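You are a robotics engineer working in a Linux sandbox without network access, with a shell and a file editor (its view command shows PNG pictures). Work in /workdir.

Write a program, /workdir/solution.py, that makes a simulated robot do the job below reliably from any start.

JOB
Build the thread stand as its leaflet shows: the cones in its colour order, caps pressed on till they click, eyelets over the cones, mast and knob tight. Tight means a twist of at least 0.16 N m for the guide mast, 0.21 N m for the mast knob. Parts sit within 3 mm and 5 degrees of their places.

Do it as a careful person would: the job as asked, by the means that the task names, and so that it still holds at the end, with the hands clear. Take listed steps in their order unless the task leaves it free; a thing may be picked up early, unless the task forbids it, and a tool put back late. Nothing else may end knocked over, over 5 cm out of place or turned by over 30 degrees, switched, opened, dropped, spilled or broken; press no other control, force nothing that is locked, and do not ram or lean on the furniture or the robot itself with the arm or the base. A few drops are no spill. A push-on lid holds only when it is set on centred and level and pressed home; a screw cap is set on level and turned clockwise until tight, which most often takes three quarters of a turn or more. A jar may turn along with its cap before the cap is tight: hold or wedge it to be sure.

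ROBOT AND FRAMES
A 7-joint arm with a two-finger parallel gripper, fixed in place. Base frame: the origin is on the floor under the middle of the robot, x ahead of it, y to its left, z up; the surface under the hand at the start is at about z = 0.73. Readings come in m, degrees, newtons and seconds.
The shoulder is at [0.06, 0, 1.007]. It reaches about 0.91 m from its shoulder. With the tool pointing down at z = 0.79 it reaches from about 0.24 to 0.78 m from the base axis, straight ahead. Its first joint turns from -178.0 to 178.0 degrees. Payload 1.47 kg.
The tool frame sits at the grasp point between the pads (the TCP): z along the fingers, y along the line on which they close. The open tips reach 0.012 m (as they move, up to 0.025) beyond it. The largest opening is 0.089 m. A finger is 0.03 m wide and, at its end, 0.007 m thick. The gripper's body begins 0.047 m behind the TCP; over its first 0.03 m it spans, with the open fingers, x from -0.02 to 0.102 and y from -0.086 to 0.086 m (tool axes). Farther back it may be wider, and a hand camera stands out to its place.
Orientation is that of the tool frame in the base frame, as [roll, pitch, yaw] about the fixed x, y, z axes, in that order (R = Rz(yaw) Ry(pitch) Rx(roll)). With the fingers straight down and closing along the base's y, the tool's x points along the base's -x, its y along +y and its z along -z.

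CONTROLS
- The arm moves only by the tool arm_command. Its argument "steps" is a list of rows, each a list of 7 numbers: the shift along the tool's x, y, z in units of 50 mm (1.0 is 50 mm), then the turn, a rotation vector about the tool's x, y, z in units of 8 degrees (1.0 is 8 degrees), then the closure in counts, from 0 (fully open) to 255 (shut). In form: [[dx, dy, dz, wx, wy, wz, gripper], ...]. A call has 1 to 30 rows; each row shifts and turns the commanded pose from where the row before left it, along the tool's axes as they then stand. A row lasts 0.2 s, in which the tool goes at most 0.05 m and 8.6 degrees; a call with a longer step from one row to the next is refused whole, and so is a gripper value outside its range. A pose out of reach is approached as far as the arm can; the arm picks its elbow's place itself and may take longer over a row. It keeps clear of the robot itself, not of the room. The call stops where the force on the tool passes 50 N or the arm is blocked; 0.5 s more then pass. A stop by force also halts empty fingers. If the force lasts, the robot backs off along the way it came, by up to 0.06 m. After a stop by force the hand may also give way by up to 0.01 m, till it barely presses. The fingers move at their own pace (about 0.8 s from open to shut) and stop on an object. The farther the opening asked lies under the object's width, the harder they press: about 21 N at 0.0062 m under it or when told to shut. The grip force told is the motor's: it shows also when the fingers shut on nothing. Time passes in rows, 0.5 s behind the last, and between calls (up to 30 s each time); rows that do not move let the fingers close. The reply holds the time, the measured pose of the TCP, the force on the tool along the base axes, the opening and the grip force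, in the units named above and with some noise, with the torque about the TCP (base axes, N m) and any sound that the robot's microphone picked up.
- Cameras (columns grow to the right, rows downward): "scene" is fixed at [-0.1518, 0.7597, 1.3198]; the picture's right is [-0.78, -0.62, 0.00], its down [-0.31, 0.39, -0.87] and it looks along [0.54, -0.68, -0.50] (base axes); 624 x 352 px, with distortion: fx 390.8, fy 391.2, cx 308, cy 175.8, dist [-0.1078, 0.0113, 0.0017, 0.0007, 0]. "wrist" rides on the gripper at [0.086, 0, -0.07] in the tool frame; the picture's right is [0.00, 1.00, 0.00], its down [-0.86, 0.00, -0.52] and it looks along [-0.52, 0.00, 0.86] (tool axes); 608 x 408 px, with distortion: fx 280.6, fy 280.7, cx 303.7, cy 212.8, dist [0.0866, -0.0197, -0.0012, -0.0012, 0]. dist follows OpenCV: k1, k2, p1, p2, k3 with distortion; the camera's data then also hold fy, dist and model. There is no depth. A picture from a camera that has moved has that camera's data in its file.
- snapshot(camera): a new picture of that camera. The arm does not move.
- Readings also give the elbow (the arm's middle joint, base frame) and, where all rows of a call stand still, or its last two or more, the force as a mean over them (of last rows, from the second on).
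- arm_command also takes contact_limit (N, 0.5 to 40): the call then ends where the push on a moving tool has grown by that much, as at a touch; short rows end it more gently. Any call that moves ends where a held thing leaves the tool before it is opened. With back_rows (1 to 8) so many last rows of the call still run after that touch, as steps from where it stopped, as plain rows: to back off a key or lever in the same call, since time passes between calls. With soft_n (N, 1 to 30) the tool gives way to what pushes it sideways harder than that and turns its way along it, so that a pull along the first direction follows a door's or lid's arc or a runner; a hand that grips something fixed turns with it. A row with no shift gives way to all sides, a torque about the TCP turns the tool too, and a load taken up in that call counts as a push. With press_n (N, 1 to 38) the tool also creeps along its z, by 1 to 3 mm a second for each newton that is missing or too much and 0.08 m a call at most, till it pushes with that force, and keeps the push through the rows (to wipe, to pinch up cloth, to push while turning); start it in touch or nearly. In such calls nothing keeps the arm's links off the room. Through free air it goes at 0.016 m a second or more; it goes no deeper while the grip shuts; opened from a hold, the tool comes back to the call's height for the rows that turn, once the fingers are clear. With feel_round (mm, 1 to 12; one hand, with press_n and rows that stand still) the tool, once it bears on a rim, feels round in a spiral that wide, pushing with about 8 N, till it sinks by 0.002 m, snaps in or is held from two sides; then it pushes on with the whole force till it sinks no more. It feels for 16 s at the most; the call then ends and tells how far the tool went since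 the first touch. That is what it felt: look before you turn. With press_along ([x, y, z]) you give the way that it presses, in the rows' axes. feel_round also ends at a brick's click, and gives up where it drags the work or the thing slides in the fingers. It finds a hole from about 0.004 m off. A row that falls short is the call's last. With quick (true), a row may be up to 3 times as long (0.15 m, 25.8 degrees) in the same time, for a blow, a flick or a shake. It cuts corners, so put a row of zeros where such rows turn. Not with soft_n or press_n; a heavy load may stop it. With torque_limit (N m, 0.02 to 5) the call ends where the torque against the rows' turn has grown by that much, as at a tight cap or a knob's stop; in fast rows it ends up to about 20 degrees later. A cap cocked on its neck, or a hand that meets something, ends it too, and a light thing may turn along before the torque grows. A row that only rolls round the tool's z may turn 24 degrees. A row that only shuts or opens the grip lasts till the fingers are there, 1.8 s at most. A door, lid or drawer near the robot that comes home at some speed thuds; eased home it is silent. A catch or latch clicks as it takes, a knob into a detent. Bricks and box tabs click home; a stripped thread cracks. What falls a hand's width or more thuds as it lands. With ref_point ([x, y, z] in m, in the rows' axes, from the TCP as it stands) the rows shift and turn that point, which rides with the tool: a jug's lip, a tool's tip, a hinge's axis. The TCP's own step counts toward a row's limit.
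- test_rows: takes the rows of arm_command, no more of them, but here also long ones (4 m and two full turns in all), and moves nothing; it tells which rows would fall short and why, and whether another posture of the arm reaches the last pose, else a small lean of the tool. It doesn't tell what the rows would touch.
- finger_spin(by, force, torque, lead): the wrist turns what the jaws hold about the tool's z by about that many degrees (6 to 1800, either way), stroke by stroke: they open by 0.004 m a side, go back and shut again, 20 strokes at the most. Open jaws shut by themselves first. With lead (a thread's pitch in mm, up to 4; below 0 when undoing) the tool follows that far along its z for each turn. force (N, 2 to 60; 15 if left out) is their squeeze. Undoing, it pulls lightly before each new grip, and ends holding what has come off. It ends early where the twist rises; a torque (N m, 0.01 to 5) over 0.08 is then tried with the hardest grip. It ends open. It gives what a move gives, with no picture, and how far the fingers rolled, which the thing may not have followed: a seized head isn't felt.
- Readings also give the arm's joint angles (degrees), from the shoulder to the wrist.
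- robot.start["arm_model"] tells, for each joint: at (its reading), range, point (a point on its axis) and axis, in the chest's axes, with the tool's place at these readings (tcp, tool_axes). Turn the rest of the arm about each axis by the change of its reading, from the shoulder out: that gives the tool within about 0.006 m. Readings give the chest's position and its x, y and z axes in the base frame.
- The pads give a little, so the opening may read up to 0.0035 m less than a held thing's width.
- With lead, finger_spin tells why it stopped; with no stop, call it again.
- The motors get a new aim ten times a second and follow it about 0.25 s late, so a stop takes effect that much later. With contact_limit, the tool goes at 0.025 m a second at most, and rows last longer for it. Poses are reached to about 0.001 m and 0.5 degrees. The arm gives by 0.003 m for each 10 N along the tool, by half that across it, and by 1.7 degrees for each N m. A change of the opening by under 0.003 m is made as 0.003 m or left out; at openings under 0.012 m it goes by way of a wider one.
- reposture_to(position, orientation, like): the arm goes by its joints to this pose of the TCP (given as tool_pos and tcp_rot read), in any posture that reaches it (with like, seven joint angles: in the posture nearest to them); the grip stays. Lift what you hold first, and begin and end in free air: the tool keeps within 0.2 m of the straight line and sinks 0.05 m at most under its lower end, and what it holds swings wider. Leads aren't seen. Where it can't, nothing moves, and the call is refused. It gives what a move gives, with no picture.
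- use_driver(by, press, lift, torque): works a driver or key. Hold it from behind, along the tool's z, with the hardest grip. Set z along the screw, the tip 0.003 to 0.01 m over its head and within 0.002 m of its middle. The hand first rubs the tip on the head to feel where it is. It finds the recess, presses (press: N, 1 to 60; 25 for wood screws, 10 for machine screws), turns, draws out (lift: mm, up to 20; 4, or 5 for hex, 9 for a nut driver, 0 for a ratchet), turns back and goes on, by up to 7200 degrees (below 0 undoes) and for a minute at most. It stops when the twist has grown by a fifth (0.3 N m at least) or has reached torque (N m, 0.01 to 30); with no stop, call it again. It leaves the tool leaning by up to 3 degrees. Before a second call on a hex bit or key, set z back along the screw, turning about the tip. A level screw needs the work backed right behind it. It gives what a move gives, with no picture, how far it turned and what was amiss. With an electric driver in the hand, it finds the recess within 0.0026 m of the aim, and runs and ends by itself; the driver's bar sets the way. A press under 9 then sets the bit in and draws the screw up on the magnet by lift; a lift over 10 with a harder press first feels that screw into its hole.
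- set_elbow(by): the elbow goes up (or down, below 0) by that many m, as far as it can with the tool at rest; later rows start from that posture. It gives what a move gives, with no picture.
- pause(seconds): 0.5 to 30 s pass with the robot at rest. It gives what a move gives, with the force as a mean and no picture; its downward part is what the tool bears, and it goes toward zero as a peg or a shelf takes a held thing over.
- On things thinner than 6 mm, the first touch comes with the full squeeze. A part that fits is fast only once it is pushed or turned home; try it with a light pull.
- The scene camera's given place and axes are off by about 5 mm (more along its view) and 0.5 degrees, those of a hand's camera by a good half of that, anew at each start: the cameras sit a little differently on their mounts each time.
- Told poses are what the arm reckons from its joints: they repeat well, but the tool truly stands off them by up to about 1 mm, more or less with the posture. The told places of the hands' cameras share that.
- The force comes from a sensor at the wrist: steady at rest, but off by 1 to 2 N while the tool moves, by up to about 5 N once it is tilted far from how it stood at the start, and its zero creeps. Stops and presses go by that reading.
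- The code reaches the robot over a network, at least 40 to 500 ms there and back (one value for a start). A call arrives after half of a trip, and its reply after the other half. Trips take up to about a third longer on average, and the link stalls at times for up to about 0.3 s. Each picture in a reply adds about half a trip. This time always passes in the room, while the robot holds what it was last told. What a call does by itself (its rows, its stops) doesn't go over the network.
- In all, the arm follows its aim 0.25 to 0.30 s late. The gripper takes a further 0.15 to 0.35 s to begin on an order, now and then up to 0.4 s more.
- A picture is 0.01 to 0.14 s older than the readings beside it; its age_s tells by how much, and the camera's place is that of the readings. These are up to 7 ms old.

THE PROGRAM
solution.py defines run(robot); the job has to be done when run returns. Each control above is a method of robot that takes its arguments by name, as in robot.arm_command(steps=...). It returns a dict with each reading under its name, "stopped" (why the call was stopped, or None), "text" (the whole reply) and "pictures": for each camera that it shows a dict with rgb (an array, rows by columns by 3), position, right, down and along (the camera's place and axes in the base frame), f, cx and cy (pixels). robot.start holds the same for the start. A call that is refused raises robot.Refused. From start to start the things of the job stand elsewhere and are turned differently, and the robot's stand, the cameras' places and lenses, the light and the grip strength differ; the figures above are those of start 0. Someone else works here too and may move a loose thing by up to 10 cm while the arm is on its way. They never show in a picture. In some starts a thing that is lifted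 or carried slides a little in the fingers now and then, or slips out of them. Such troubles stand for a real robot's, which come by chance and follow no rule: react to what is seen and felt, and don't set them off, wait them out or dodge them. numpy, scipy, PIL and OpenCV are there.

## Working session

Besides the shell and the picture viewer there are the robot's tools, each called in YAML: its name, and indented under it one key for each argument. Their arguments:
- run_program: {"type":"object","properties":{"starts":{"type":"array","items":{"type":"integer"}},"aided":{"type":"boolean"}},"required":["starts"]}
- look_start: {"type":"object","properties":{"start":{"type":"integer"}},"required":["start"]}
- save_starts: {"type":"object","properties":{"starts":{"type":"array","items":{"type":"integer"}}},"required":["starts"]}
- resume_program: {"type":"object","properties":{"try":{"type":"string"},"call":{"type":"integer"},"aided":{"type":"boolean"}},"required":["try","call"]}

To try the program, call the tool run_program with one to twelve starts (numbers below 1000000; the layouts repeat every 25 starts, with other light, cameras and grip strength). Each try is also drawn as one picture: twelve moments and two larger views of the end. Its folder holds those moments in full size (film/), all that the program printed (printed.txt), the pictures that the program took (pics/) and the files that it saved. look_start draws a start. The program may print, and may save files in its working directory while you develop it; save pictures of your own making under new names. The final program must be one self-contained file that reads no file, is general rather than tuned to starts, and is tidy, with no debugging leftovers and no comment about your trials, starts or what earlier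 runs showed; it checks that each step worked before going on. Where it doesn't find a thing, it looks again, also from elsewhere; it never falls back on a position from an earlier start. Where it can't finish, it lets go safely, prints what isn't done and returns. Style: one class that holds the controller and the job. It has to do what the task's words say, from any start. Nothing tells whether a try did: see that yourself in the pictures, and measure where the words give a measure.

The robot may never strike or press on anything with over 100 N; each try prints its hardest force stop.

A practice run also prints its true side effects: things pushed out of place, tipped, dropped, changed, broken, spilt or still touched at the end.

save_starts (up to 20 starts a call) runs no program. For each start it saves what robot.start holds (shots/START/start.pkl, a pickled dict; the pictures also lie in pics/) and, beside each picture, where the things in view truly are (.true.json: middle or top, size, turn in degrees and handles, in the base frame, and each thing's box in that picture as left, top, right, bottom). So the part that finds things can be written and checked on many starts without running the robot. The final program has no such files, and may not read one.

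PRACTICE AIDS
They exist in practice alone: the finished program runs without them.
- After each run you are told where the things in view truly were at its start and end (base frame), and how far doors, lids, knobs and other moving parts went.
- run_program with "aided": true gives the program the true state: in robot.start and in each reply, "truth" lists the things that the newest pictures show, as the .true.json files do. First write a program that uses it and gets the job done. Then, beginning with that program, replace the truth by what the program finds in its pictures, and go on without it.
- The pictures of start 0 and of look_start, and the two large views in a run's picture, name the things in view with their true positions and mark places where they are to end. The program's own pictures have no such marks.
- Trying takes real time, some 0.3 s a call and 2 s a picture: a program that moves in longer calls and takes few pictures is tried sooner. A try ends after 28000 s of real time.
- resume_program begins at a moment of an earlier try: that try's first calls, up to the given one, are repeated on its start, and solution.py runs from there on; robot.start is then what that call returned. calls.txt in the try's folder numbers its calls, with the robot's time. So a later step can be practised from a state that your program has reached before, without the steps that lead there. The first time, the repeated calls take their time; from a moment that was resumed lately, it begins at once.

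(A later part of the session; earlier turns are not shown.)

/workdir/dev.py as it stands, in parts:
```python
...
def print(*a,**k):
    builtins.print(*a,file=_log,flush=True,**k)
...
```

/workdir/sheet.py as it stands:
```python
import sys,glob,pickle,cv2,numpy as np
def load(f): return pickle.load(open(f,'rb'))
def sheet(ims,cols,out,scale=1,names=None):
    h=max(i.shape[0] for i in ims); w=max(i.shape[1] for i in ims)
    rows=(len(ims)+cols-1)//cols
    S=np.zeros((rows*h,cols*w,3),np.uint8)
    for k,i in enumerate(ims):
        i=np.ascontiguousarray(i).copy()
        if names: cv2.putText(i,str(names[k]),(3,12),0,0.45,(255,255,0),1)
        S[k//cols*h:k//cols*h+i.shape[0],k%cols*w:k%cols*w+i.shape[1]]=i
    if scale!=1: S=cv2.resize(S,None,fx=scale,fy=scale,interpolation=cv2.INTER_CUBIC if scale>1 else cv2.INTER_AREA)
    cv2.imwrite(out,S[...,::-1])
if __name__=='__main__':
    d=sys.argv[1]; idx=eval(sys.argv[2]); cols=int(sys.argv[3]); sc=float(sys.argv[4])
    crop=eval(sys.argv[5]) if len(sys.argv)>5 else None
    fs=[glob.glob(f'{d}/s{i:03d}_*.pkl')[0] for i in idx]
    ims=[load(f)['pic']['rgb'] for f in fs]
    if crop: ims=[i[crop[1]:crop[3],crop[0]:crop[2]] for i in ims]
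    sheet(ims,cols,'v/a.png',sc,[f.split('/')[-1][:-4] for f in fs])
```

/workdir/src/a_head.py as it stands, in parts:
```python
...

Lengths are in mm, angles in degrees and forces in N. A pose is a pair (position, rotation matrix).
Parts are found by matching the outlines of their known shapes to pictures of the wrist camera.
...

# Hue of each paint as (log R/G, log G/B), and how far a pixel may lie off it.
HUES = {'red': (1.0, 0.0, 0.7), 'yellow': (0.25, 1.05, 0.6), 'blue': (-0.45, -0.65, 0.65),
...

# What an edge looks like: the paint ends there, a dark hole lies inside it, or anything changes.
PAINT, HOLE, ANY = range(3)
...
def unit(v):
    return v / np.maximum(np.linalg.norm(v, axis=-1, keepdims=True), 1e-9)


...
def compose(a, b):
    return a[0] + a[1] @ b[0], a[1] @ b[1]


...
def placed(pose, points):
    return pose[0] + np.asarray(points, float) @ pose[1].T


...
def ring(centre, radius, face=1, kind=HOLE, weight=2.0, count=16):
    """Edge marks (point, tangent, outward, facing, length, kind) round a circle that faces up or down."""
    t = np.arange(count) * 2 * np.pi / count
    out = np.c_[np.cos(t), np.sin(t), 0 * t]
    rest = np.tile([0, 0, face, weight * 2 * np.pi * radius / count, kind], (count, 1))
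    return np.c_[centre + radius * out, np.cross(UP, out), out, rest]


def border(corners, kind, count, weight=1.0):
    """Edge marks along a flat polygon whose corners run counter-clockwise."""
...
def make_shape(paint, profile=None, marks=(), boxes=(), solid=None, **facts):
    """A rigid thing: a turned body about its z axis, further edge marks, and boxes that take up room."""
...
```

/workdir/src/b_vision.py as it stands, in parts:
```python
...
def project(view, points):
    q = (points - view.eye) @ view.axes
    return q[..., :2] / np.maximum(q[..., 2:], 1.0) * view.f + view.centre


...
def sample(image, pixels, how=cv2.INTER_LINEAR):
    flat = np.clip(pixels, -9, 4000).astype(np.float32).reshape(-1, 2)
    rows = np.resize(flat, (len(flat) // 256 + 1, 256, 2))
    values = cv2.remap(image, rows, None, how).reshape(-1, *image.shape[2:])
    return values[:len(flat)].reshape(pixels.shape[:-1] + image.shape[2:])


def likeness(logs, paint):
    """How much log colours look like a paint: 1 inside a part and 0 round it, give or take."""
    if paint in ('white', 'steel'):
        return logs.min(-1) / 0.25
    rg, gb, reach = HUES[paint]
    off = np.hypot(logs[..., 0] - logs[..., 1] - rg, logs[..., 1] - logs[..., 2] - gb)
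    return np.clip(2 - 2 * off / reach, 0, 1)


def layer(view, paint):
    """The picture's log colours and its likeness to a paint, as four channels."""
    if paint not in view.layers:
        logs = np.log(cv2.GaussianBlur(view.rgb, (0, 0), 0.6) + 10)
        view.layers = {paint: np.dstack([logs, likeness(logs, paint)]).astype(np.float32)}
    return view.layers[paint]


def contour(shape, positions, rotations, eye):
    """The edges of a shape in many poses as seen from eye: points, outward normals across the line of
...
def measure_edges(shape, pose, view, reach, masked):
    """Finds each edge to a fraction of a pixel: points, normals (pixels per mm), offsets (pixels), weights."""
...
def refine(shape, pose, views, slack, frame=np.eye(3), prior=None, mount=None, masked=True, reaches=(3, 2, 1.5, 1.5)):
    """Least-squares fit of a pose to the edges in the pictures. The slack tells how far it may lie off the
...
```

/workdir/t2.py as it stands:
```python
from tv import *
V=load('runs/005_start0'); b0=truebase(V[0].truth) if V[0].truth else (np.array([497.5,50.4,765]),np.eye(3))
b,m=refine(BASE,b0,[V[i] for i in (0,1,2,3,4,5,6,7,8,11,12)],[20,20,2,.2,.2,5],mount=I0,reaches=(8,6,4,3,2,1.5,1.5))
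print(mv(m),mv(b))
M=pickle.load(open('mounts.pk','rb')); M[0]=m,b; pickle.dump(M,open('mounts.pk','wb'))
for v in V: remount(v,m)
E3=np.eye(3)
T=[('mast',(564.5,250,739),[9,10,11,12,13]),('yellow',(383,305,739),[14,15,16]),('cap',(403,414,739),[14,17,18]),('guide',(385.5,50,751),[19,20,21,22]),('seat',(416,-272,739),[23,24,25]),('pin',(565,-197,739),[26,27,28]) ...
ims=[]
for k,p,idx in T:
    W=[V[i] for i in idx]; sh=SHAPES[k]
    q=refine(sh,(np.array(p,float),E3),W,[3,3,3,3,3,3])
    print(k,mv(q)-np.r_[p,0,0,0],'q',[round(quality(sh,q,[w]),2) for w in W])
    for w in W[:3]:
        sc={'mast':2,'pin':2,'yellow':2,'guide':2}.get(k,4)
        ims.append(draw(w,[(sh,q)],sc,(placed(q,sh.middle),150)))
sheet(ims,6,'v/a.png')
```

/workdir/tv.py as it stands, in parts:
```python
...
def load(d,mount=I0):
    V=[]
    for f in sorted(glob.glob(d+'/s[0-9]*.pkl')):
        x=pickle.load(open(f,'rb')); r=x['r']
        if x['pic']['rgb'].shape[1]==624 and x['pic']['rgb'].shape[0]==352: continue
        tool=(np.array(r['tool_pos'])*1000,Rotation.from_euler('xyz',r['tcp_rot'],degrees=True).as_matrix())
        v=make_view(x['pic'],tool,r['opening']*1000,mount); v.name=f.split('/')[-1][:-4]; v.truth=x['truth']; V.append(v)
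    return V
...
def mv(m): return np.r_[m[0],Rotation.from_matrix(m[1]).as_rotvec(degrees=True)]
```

View /workdir/v/a.png

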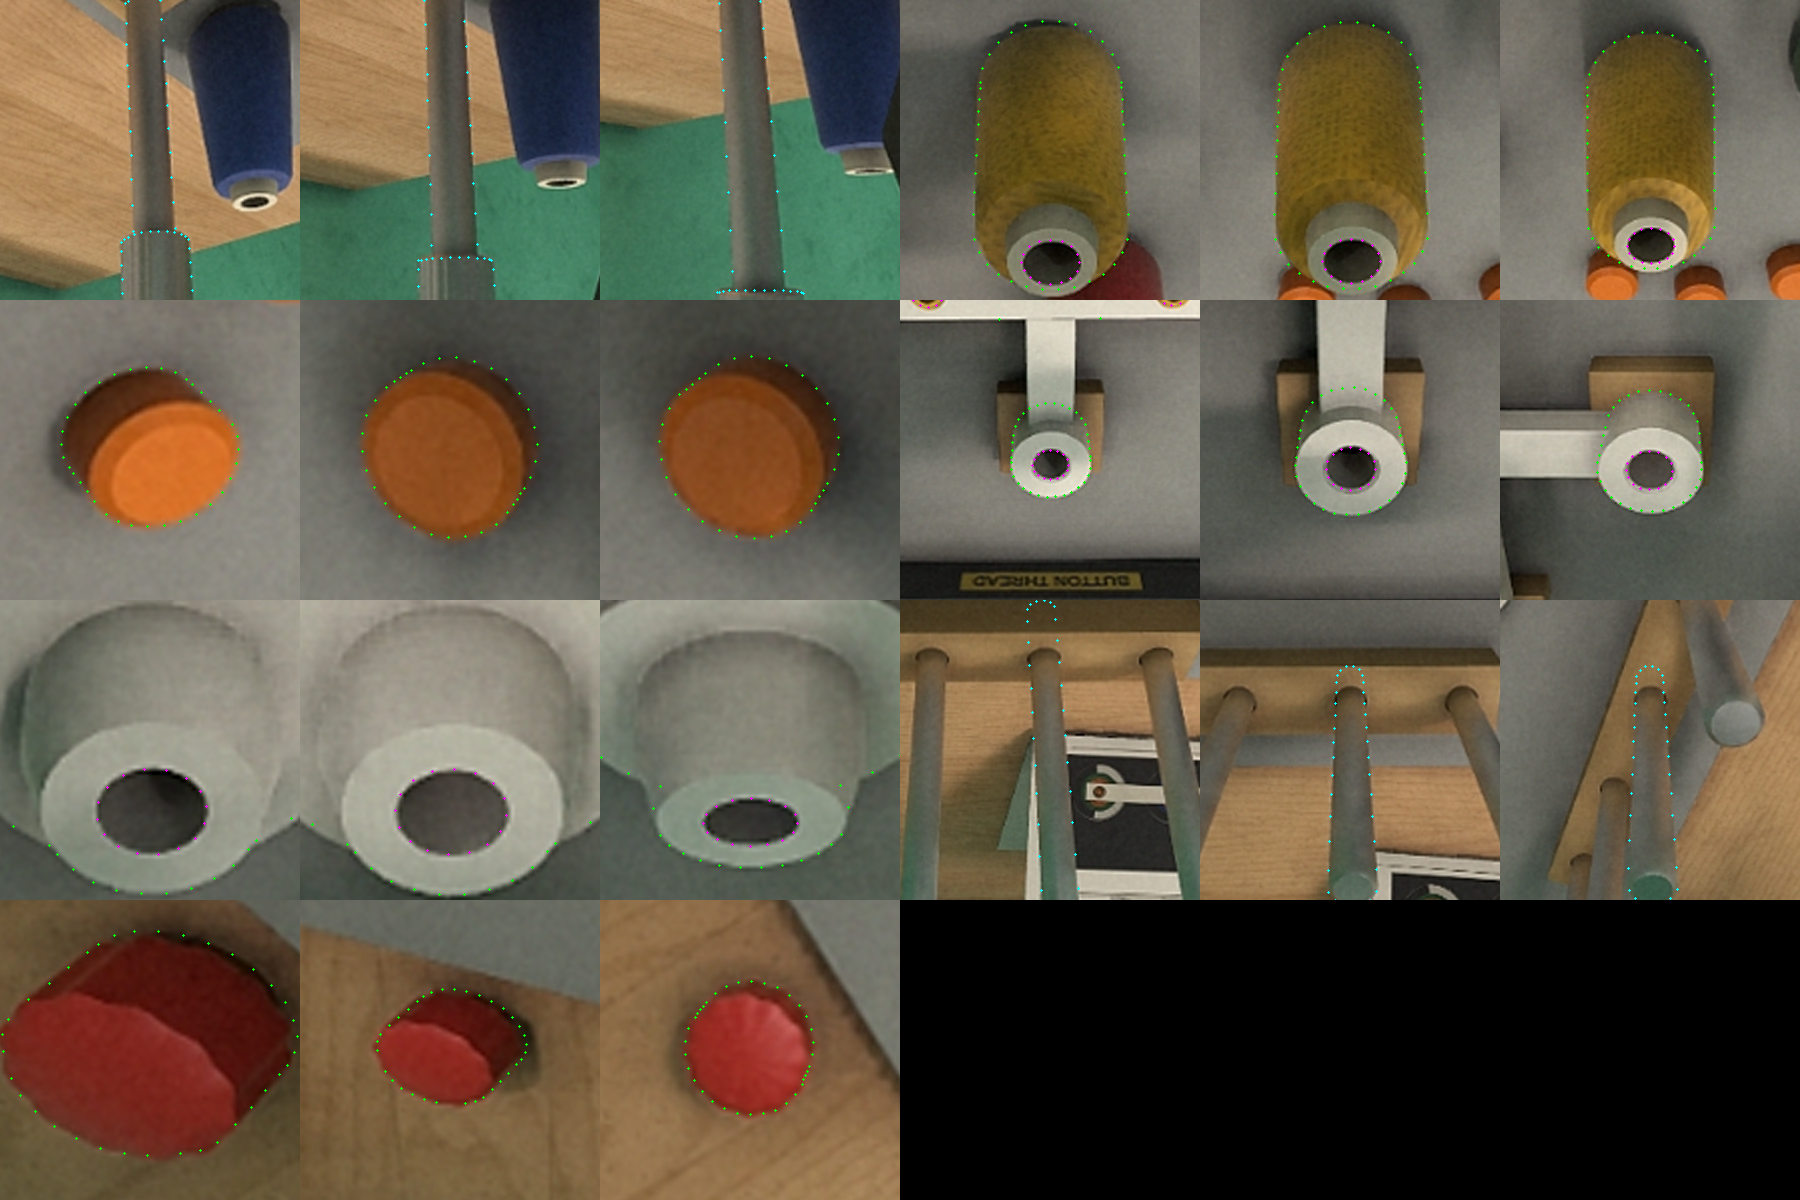

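```bash
cd /workdir && python3 - <<'E'
import re
s=open('src/a_head.py').read()
a=s.index('# Hue of each paint'); b=s.index('# What an edge')
s=s[:a]+"""# Hue of each paint as (log R/G, log G/B), and the saturation below which a pixel is not that paint.
HUES = {'red': (1.0, 0.04, 0.1), 'yellow': (0.25, 0.97, 0.3), 'blue': (-0.48, -0.88, 0.08),
        'green': (-0.8, 0.6, 0.1), 'orange': (0.64, 0.77, 0.3)}

"""+s[b:]
open('src/a_head.py','w').write(s)
s=open('src/b_vision.py').read()
a=s.index('def likeness'); b=s.index('def layer')
s=s[:a]+'''def likeness(logs, paint):
    """How much log colours look like a paint; it falls by 1 or more at a clear edge of such a part."""
    if paint in ('white', 'steel'):
        return logs.min(-1) / 0.25
    rg, gb = logs[..., 0] - logs[..., 1], logs[..., 1] - logs[..., 2]
    if paint == 'grey':
        return -np.hypot(rg, gb) / 0.2
    a, b, least = HUES[paint]
    return np.clip((a * rg + b * gb - 1.5 * np.abs(b * rg - a * gb) - least) / 0.18, 0, 3)


'''+s[b:]
open('src/b_vision.py','w').write(s)
E
python3 t2.py | cut -c1-120; cat > t4.py <<'E'
from tv import *
ims=[]
def crop(f,x0,y0,w,sc):
    im=pickle.load(open(glob.glob(f)[0],'rb'))['pic']['rgb'][y0:y0+w,x0:x0+w]; return cv2.resize(im,(450,450),interpolation=cv2.INTER_CUBIC)
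ims=[crop('runs/008_start50/s008*',214,180,180,0),crop('runs/008_start50/s009*',214,180,180,0),crop('runs/009_start20/s002*',380,200,60,0),crop('runs/009_start125/s007*',214,180,180,0),
crop('runs/009_start25/s000*',194,140,220,0),crop('runs/009_start25/s003*',194,140,220,0),crop('runs/009_start25/s006*',194,140,220,0),crop('runs/009_start25/s009*',194,140,220,0)]
sheet(ims,4,'v/a.png')
E
python3 t4.py
```

```text
[-1.06 -1.04 -3.69 -0.27 -0.41  0.11] [497.36  50.39 764.64   0.02  -0.06   0.05]
mast [ 1.87  1.89  0.1   0.56 -0.51  0.  ] q [0.9, 0.93, 0.91, 0.89, 0.89]
yellow [-0.3   1.52  0.2   0.61  0.17 -0.  ] q [0.56, 0.65, 0.63]
cap [-0.41  0.52  0.73 -0.06  0.02 -0.  ] q [0.86, 0.79, 0.94]
guide [ 0.3   0.3   0.1  -0.24 -0.99  0.11] q [0.91, 0.8, 0.92, 0.86]
seat [ 1.29 -0.51  0.56 -1.02 -0.2   0.  ] q [0.84, 0.81, 0.71]
pin [ 0.58 -0.07 -0.88 -0.16  0.15  0.  ] q [0.82, 0.83, 0.77]
knob [ 0.25  0.88  4.9   0.21  0.24 -0.  ] q [0.73, 0.89, 0.96]
```

View /workdir/v/a.png

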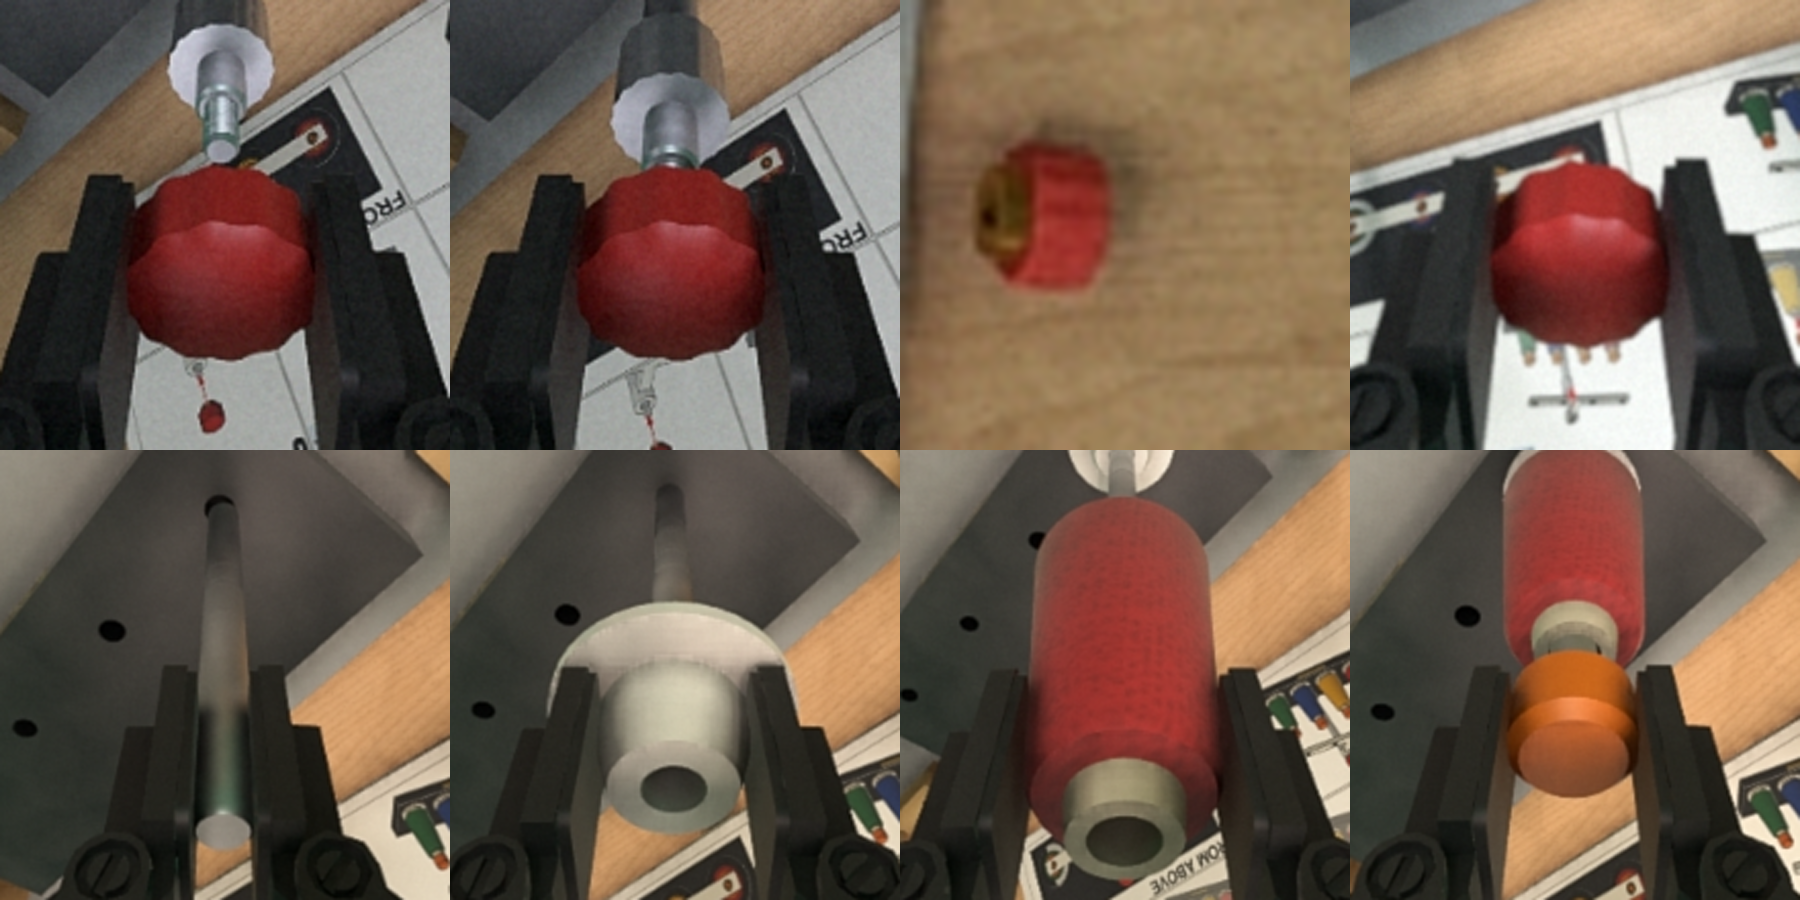

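```bash
cd /workdir && cat > t4.py <<'E'
from tv import *
fs=['runs/007_start0/s003*','runs/007_start0/s011*','runs/007_start0/s017*','runs/008_start25/s003*','runs/008_start25/s011*','runs/008_start25/s017*','runs/008_start50/s003*','runs/008_start50/s020*','runs/009_start125/s000*','runs/009_start125/s006*','runs/009_start125/s024*','runs/009_start75/s012*']
sheet([pickle.load(open(glob.glob(f)[0],'rb'))['pic']['rgb'] for f in fs],3,'v/a.png',1,fs)
E
python3 t4.py; head -8 runs/009_start125/log.txt; grep -n -B2 -A1 "left the tool" runs/008_start50/log.txt runs/007_start0/log.txt runs/007_start0/printed.txt runs/008_start50/printed.txt| cut -c1-220
```

```text
grip t6/7 p 564.5 249.9 911.9 r -179.9 0.1 150.1 F -0.1 0.1 0.2 Tz -0.01 o25.9/28 J3/7 1 -124 mean force: [-0.1, 0.13, 0.21]
 t7/12 p 565.7 204.9 966.4 r 179.8 0.4 150.2 F 3.2 -3.2 0.4 Tz 0.0 o0.0/22 J3/7 0 -128 stopped in row 5: the held thing left the tool; the commanded pose is 
err -9.2 -154.6
resync -5.7 161.3 -1.0
err 14.4 -7.8
err 1.5 1.0
resync -0.5 -1.8 -0.1
err -0.8 1.0
runs/008_start50/log.txt-18- t86/226 p 352.8 50.3 775.3 r 179.9 -0.2 0.1 F -0.1 0.1 0.1 Tz 0.0 o32.5/0 J3/7 8 8 stopped in row 5: the force on the tool changed by as much as was aske
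runs/008_start50/log.txt-19-grip t87/231 p 352.9 50.3 775.7 r 180.0 -0.2 0.1 F -1.1 -0.4 2.4 Tz -0.01 o16.1/27 J3/7 8 8 mean force: [-0.26, 0.17, 1.07]
runs/008_start50/log.txt:20:lift t89/237 p 352.3 50.9 923.0 r 179.9 -0.3 0.1 F -0.2 -0.1 0.0 Tz 0.01 o0.0/23 J3/7 6 7 stopped in row 4: the held thing left the tool; the commanded pose is 
runs/008_start50/log.txt-21-resync -0.7 1.2 1.0
--
runs/007_start0/log.txt-2-grip t6/7 p 565.1 -151.4 874.7 r -180.0 0.2 100.1 F 0.1 0.1 0.3 Tz 0.0 o11.5/21 J3/7 -29 -125 mean force: [0.04, -0.07, 0.16]
runs/007_start0/log.txt-3-lift t8/13 p 564.6 -151.6 930.0 r 179.9 -0.1 100.0 F 0.0 0.2 -0.3 Tz 0.0 o11.5/21 J3/7 -30 -123
runs/007_start0/log.txt:4: t11/18 p 497.3 164.4 929.3 r -180.0 0.2 129.9 F 0.1 0.2 0.2 Tz 0.0 o0.0/17 J3/7 -10 -109 stopped in row 8: the held thing left the tool; the commanded pose is 
runs/007_start0/log.txt-5-off 3 t12/22 p 497.4 166.9 906.0 r 180.0 0.1 129.8 F 0.1 0.0 0.3 Tz 0.01 o0.0/17 J3/7 -9 -109
```

View /workdir/v/a.png

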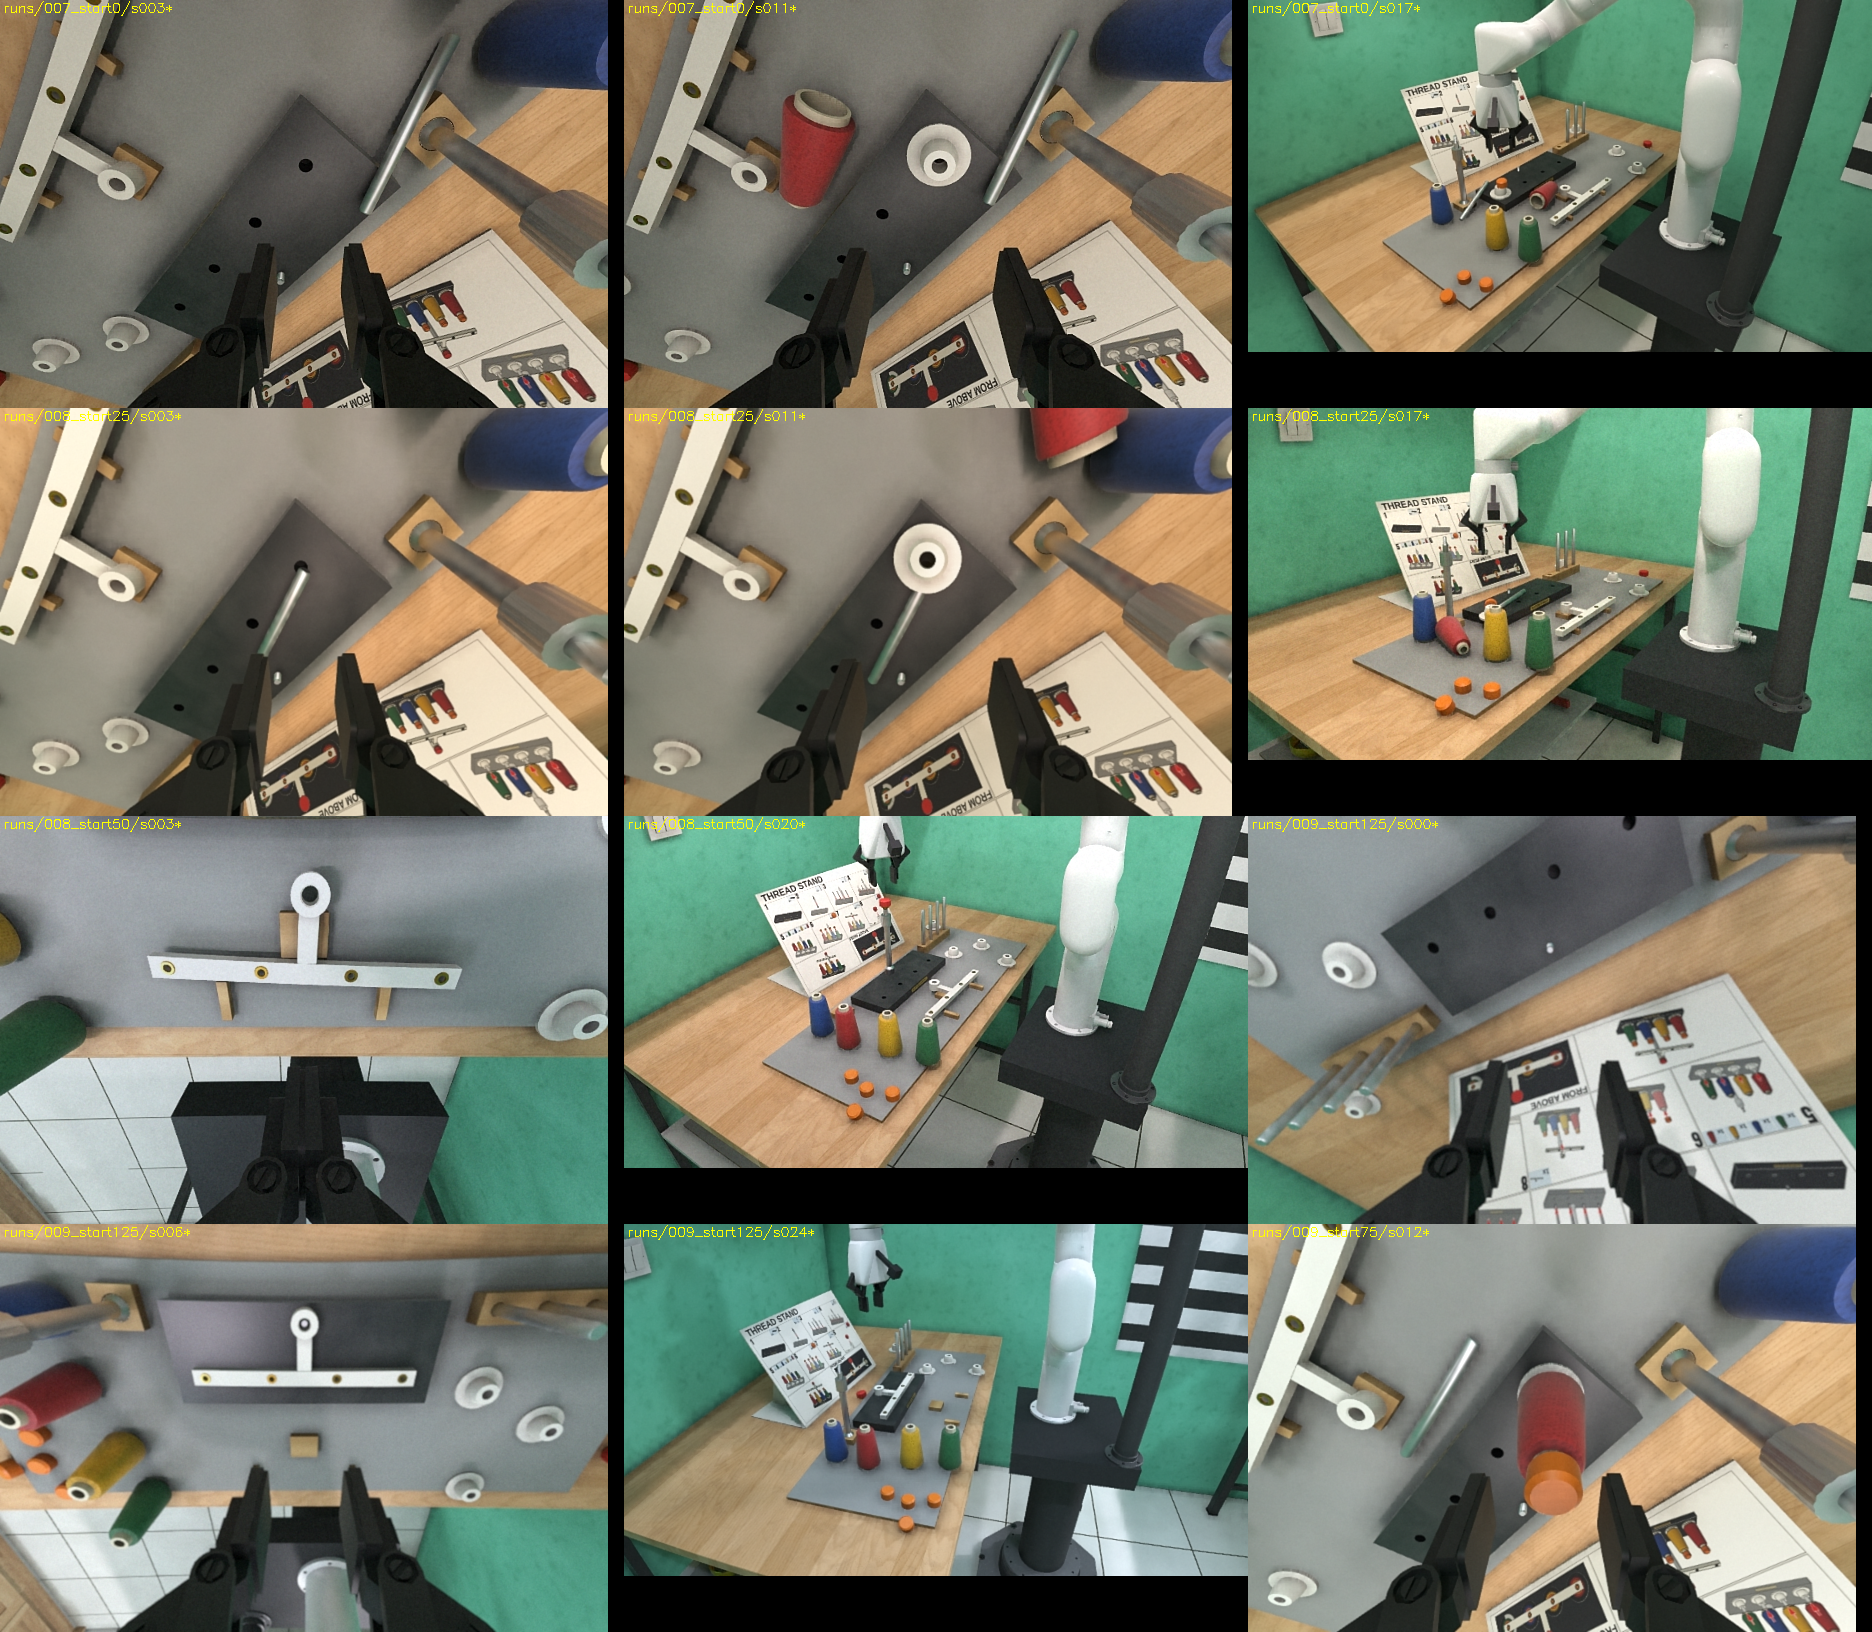

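```bash
cd /workdir && cat > t5.py <<'E'
from tv import *
M=pickle.load(open('mounts.pk','rb'))
def ortho(v,b,z,xs,ys,step=20):
    P=placed(b,np.stack(np.broadcast_arrays(xs[:,None],ys[None,:],z),-1))
    im=sample(v.rgb,project(v,P),cv2.INTER_CUBIC).clip(0,255).astype(np.uint8).copy()
    for k in range(-1000,1000,step):
        i=np.abs(xs-k).argmin(); j=np.abs(ys-k).argmin()
        if 0<i<len(xs)-1: im[i,::5]=(255,0,0); cv2.putText(im,str(k),(0,int(i)),0,0.35,(255,255,0),1)
        if 0<j<len(ys)-1: im[::5,j]=(255,0,0); cv2.putText(im,str(k),(int(j)-10,10),0,0.35,(255,255,0),1)
    return im
V=load('runs/009_start18',M[18][0]); b=M[18][1]; b=(b[0],b[1])
ims=[ortho(V[2],b,-26,np.arange(-230,110,.8),np.arange(-480,-30,.5)),ortho(V[4],b,-26,np.arange(-230,110,.8),np.arange(30,480,.5))]
V=load('runs/005_start0',M[0][0]); b=M[0][1]
ims+=[ortho(V[27],b,-2,np.arange(30,110,.25),np.arange(-380,-155,.25),10),ortho(V[19],b,-14,np.arange(-215,-85,.3),np.arange(-135,135,.3),10),ortho(V[0],b,0,np.arange(-55,100,.45),np.arange(-170,235,.45),10),ortho(V[12],b,-10,np.arange(30,110,.25),np.arange(140,240,.25),10)]
sheet(ims,2,'v/a.png')
# leaflet corners
import json
def pv(n):
    j=json.load(open(f'runs/004_start0/pics/{n:03d}_wrist.json')); j=j.get('camera',j); j['rgb']=cv2.imread(f'runs/004_start0/pics/{n:03d}_wrist.png')[...,::-1]; return j
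obs={'BR':[(12,122,50),(5,65,167),(7,164,169)],'BL':[(12,503,85),(14,414,47),(10,386,91),(5,373,192),(7,464,191)],'TL':[(12,523,366),(14,404,386),(10,387,361)],'TR':[(12,73,357)]}
for k,o in obs.items():
    A=np.zeros((3,3));B=np.zeros(3)
    for n,u,w in o:
        j=pv(n); K=np.array([[j['f'],0,j['cx']],[0,j['fy'],j['cy']],[0,0,1]]); q=cv2.undistortPoints(np.array([[[u,w]]],float),K,np.array(j['dist']))[0,0]
        e,ax=compose((np.array(j['position'])*1000,np.array([j['right'],j['down'],j['along']]).T),M[0][0]); d=unit(ax@[*q,1]); P=np.eye(3)-np.outer(d,d); A+=P;B+=P@e
        if k[0]=='B': print('  ',k,e+d*(731-e[2])/d[2])
        else: print('  ',k,e,d)
    if len(o)>1: print(k,np.linalg.solve(A,B))
E
python3 t5.py
```

```text
   BR [ 668.54 -193.62  731.  ]
   BR [ 671.44 -196.42  731.  ]
   BR [ 669.7  -194.87  731.  ]
BR [ 667.23 -191.22  736.42]
   BL [707.93 228.94 731.  ]
   BL [707.69 227.67 731.  ]
   BL [708.12 226.55 731.  ]
   BL [708.83 228.12 731.  ]
   BL [708.1  228.51 731.  ]
BL [706.   226.25 734.76]
   TL [ 532.28   -1.07 1059.  ] [ 0.82  0.55 -0.16]
   TL [ 568.97  128.14 1008.11] [ 0.96  0.28 -0.05]
   TL [ 531.88  128.84 1059.02] [ 0.95  0.24 -0.19]
TL [852.58 211.37 994.2 ]
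   TR [ 532.28   -1.07 1059.  ] [ 0.8  -0.58 -0.18]
```

View /workdir/v/a.png

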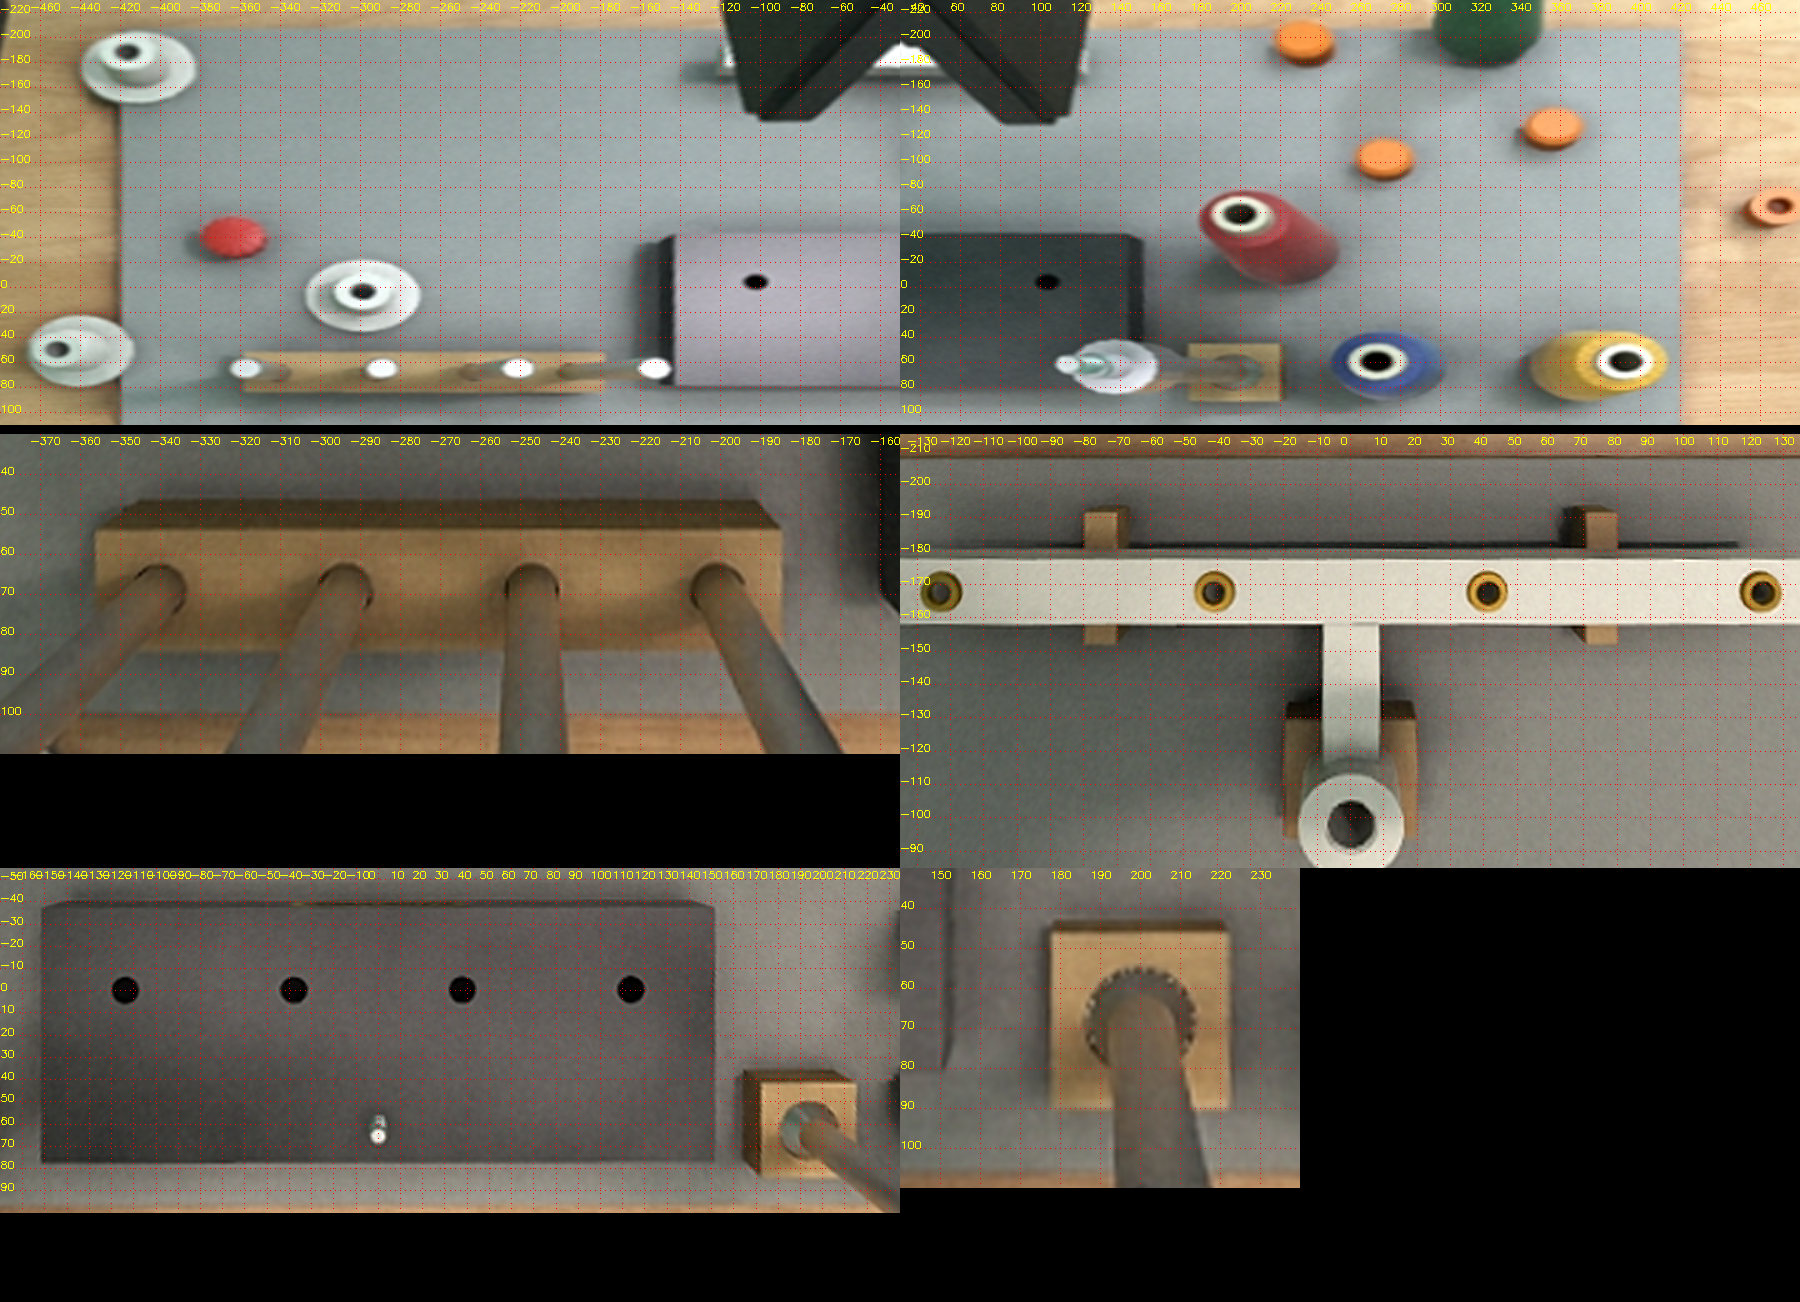

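```bash
cd /workdir
cat > t6.py <<'E'
from tv import *
from scipy.optimize import least_squares
M=pickle.load(open('mounts.pk','rb'))
V=load('runs/005_start0',M[0][0]); E3=np.eye(3)
def fit(mk,x0,cases,name):
    x=np.array(x0,float); cases=[[(np.array(p,float),E3),W] for p,W in cases]
    for it in range(6):
        sh=mk(x)
        for c in cases: c[0]=refine(sh,c[0],c[1],[3,3,3,1,1,1])
        J=[];r=[];w=[]
        for ci,(p,W) in enumerate(cases):
            for v in W:
                P,N,f,wt=measure_edges(sh,p,v,1.5,True)
                P0=contour(sh,p[0][None],p[1][None],v.eye)[0][0]; idx=[np.abs(P0-q).sum(1).argmin() for q in P]
                cols=[]
                for k in range(len(x)):
                    y=x.copy(); y[k]+=0.01; P1=contour(mk(y),p[0][None],p[1][None],v.eye)[0][0]
                    cols.append(((P1[idx]-P)*N).sum(1)/0.01 if len(P1)==len(P0) else 0*f)
                z=np.zeros((len(P),3*len(cases))); z[:,3*ci:3*ci+3]=N
                J.append(np.c_[np.array(cols).T,z]); r.append(f); w.append(wt)
        J=np.vstack(J);r=np.concatenate(r);w=np.concatenate(w); w=w/(1+(r/0.5)**2)
        H=(J.T*w)@J+np.eye(J.shape[1])*0.3; x+=np.linalg.solve(H,(J.T*w)@r)[:len(x)]
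    print(name,x,'sd',0.4*np.sqrt(np.diag(np.linalg.inv(H)))[:len(x)],'rms %.2f'%np.sqrt((w*r*r).sum()/w.sum()),[mv(c[0])[2].round(1) for c in cases])
G=lambda *i:[V[k] for k in i]
fit(lambda x:make_shape('orange',[(0,x[0]),(x[1],x[0]),(x[2],x[3])]),[14.01,15.3,18,12.1],[((403,414,739),G(14,17,18,15,16)),((305,412,739),G(14,17,18))],'cap')
fit(lambda x:make_shape('red',[(5,x[0]),(x[1],x[0]),(x[2],x[3])]),[15,19.3,22,10.2],[((366.6,-398,730),G(23,28,29,25,4))],'knob')
fit(lambda x:make_shape('white',[(0,x[0]),(x[1],x[0]),(x[1],17),(x[2],x[3])],[ring(UP*x[2],x[4])]),[28,3,24,13.1,6.5],[((416,-272,739),G(23,24,25,28,29)),((470,-175,739),G(23,26,27,28,29,0))],'seat')
fit(lambda x:make_shape('yellow',[(x[0],x[1]),(x[2],x[3]),(96,16.5)],[ring(UP*104,x[4])]),[6,27,93,19.5,6.8],[((383,305,739),G(14,15,16,13))],'cone')
fit(lambda x:make_shape('steel',[(0,13),(14,13),(21,x[0]),(x[1],x[0]),(x[1],x[2]),(x[3],x[2]),(x[3],x[4]),(x[5],x[4]),(x[5],x[6]),(206,x[6])]),[8.1,144,13.1,172,5.9,190,4],[((566,252,739),G(9,10,11,12,13,0,1,3))],'mast')
fit(lambda x:make_shape('white',[(0,x[0]),(20,x[0])],[ring(UP*20,x[1]),*(ring(h+[x[2],0,x[3]],x[4],count=12) for h in HOLES),border([(x[2]-x[5],-x[6],x[7]),(x[2]+x[5],-x[6],x[7]),(x[2]+x[5],x[6],x[7]),(x[2]-x[5],x[6],x[7])],PAINT,8,.5)]),[14.1,6.3,-60,13,5.3,9,128,13],[((385.5,50,751),G(19,20,21,22,1,2,3,4))],'guide')
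b=M[0][1]
fit(lambda x:make_shape('grey',marks=[ring(h,x[0],count=24) for h in HOLES]+[ring([x[1],0,x[2]],x[3],kind=ANY)]),[6.1,60,11,3.6],[(b[0],G(0,1,2,3,4,5,6,7,8,12))],'base')
fit(lambda x:make_shape('grey',marks=[border([(x[0],-x[2],x[3]),(x[1],-x[2],x[3]),(x[1],x[2],x[3]),(x[0],x[2],x[3])],PAINT,20)]+[ring(h,6.1,count=24) for h in HOLES]),[-207,92,420,-26],[(b[0],V)],'mat')
E
python3 t6.py
```

```text
cap [13.86 14.97 16.89 12.63] sd [0.04 0.25 0.47 0.43] rms 0.29 [np.float64(739.1), np.float64(740.4)]
knob [15.07 18.09 20.28  9.62] sd [0.06 0.17 0.34 0.69] rms 0.29 [np.float64(731.5)]
seat [27.9   3.17 23.04 13.07  6.46] sd [0.04 0.18 0.13 0.05 0.02] rms 0.28 [np.float64(740.3), np.float64(740.5)]
cone [ 9.5  27.23 92.17 19.14  6.68] sd [0.23 0.05 0.23 0.07 0.04] rms 0.31 [np.float64(739.4)]
mast [  7.96 143.47  13.09 172.48   5.86 189.29   3.66] sd [0.04 0.13 0.03 0.14 0.06 0.15 0.06] rms 0.38 [np.float64(739.5)]
guide [ 14.06   6.26 -60.14  12.96   5.76   9.1  128.32  12.43] sd [0.03 0.04 0.04 0.07 0.02 0.03 0.12 0.09] rms 0.29 [np.float64(751.1)]
base [ 6.08 60.37 10.95  2.96] sd [0.01 0.09 0.1  0.04] rms 0.21 [np.float64(764.6)]
mat [-206.5    91.03  419.7   -25.25] sd [0.05 0.11 0.06 0.07] rms 0.24 [np.float64(764.6)]
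```

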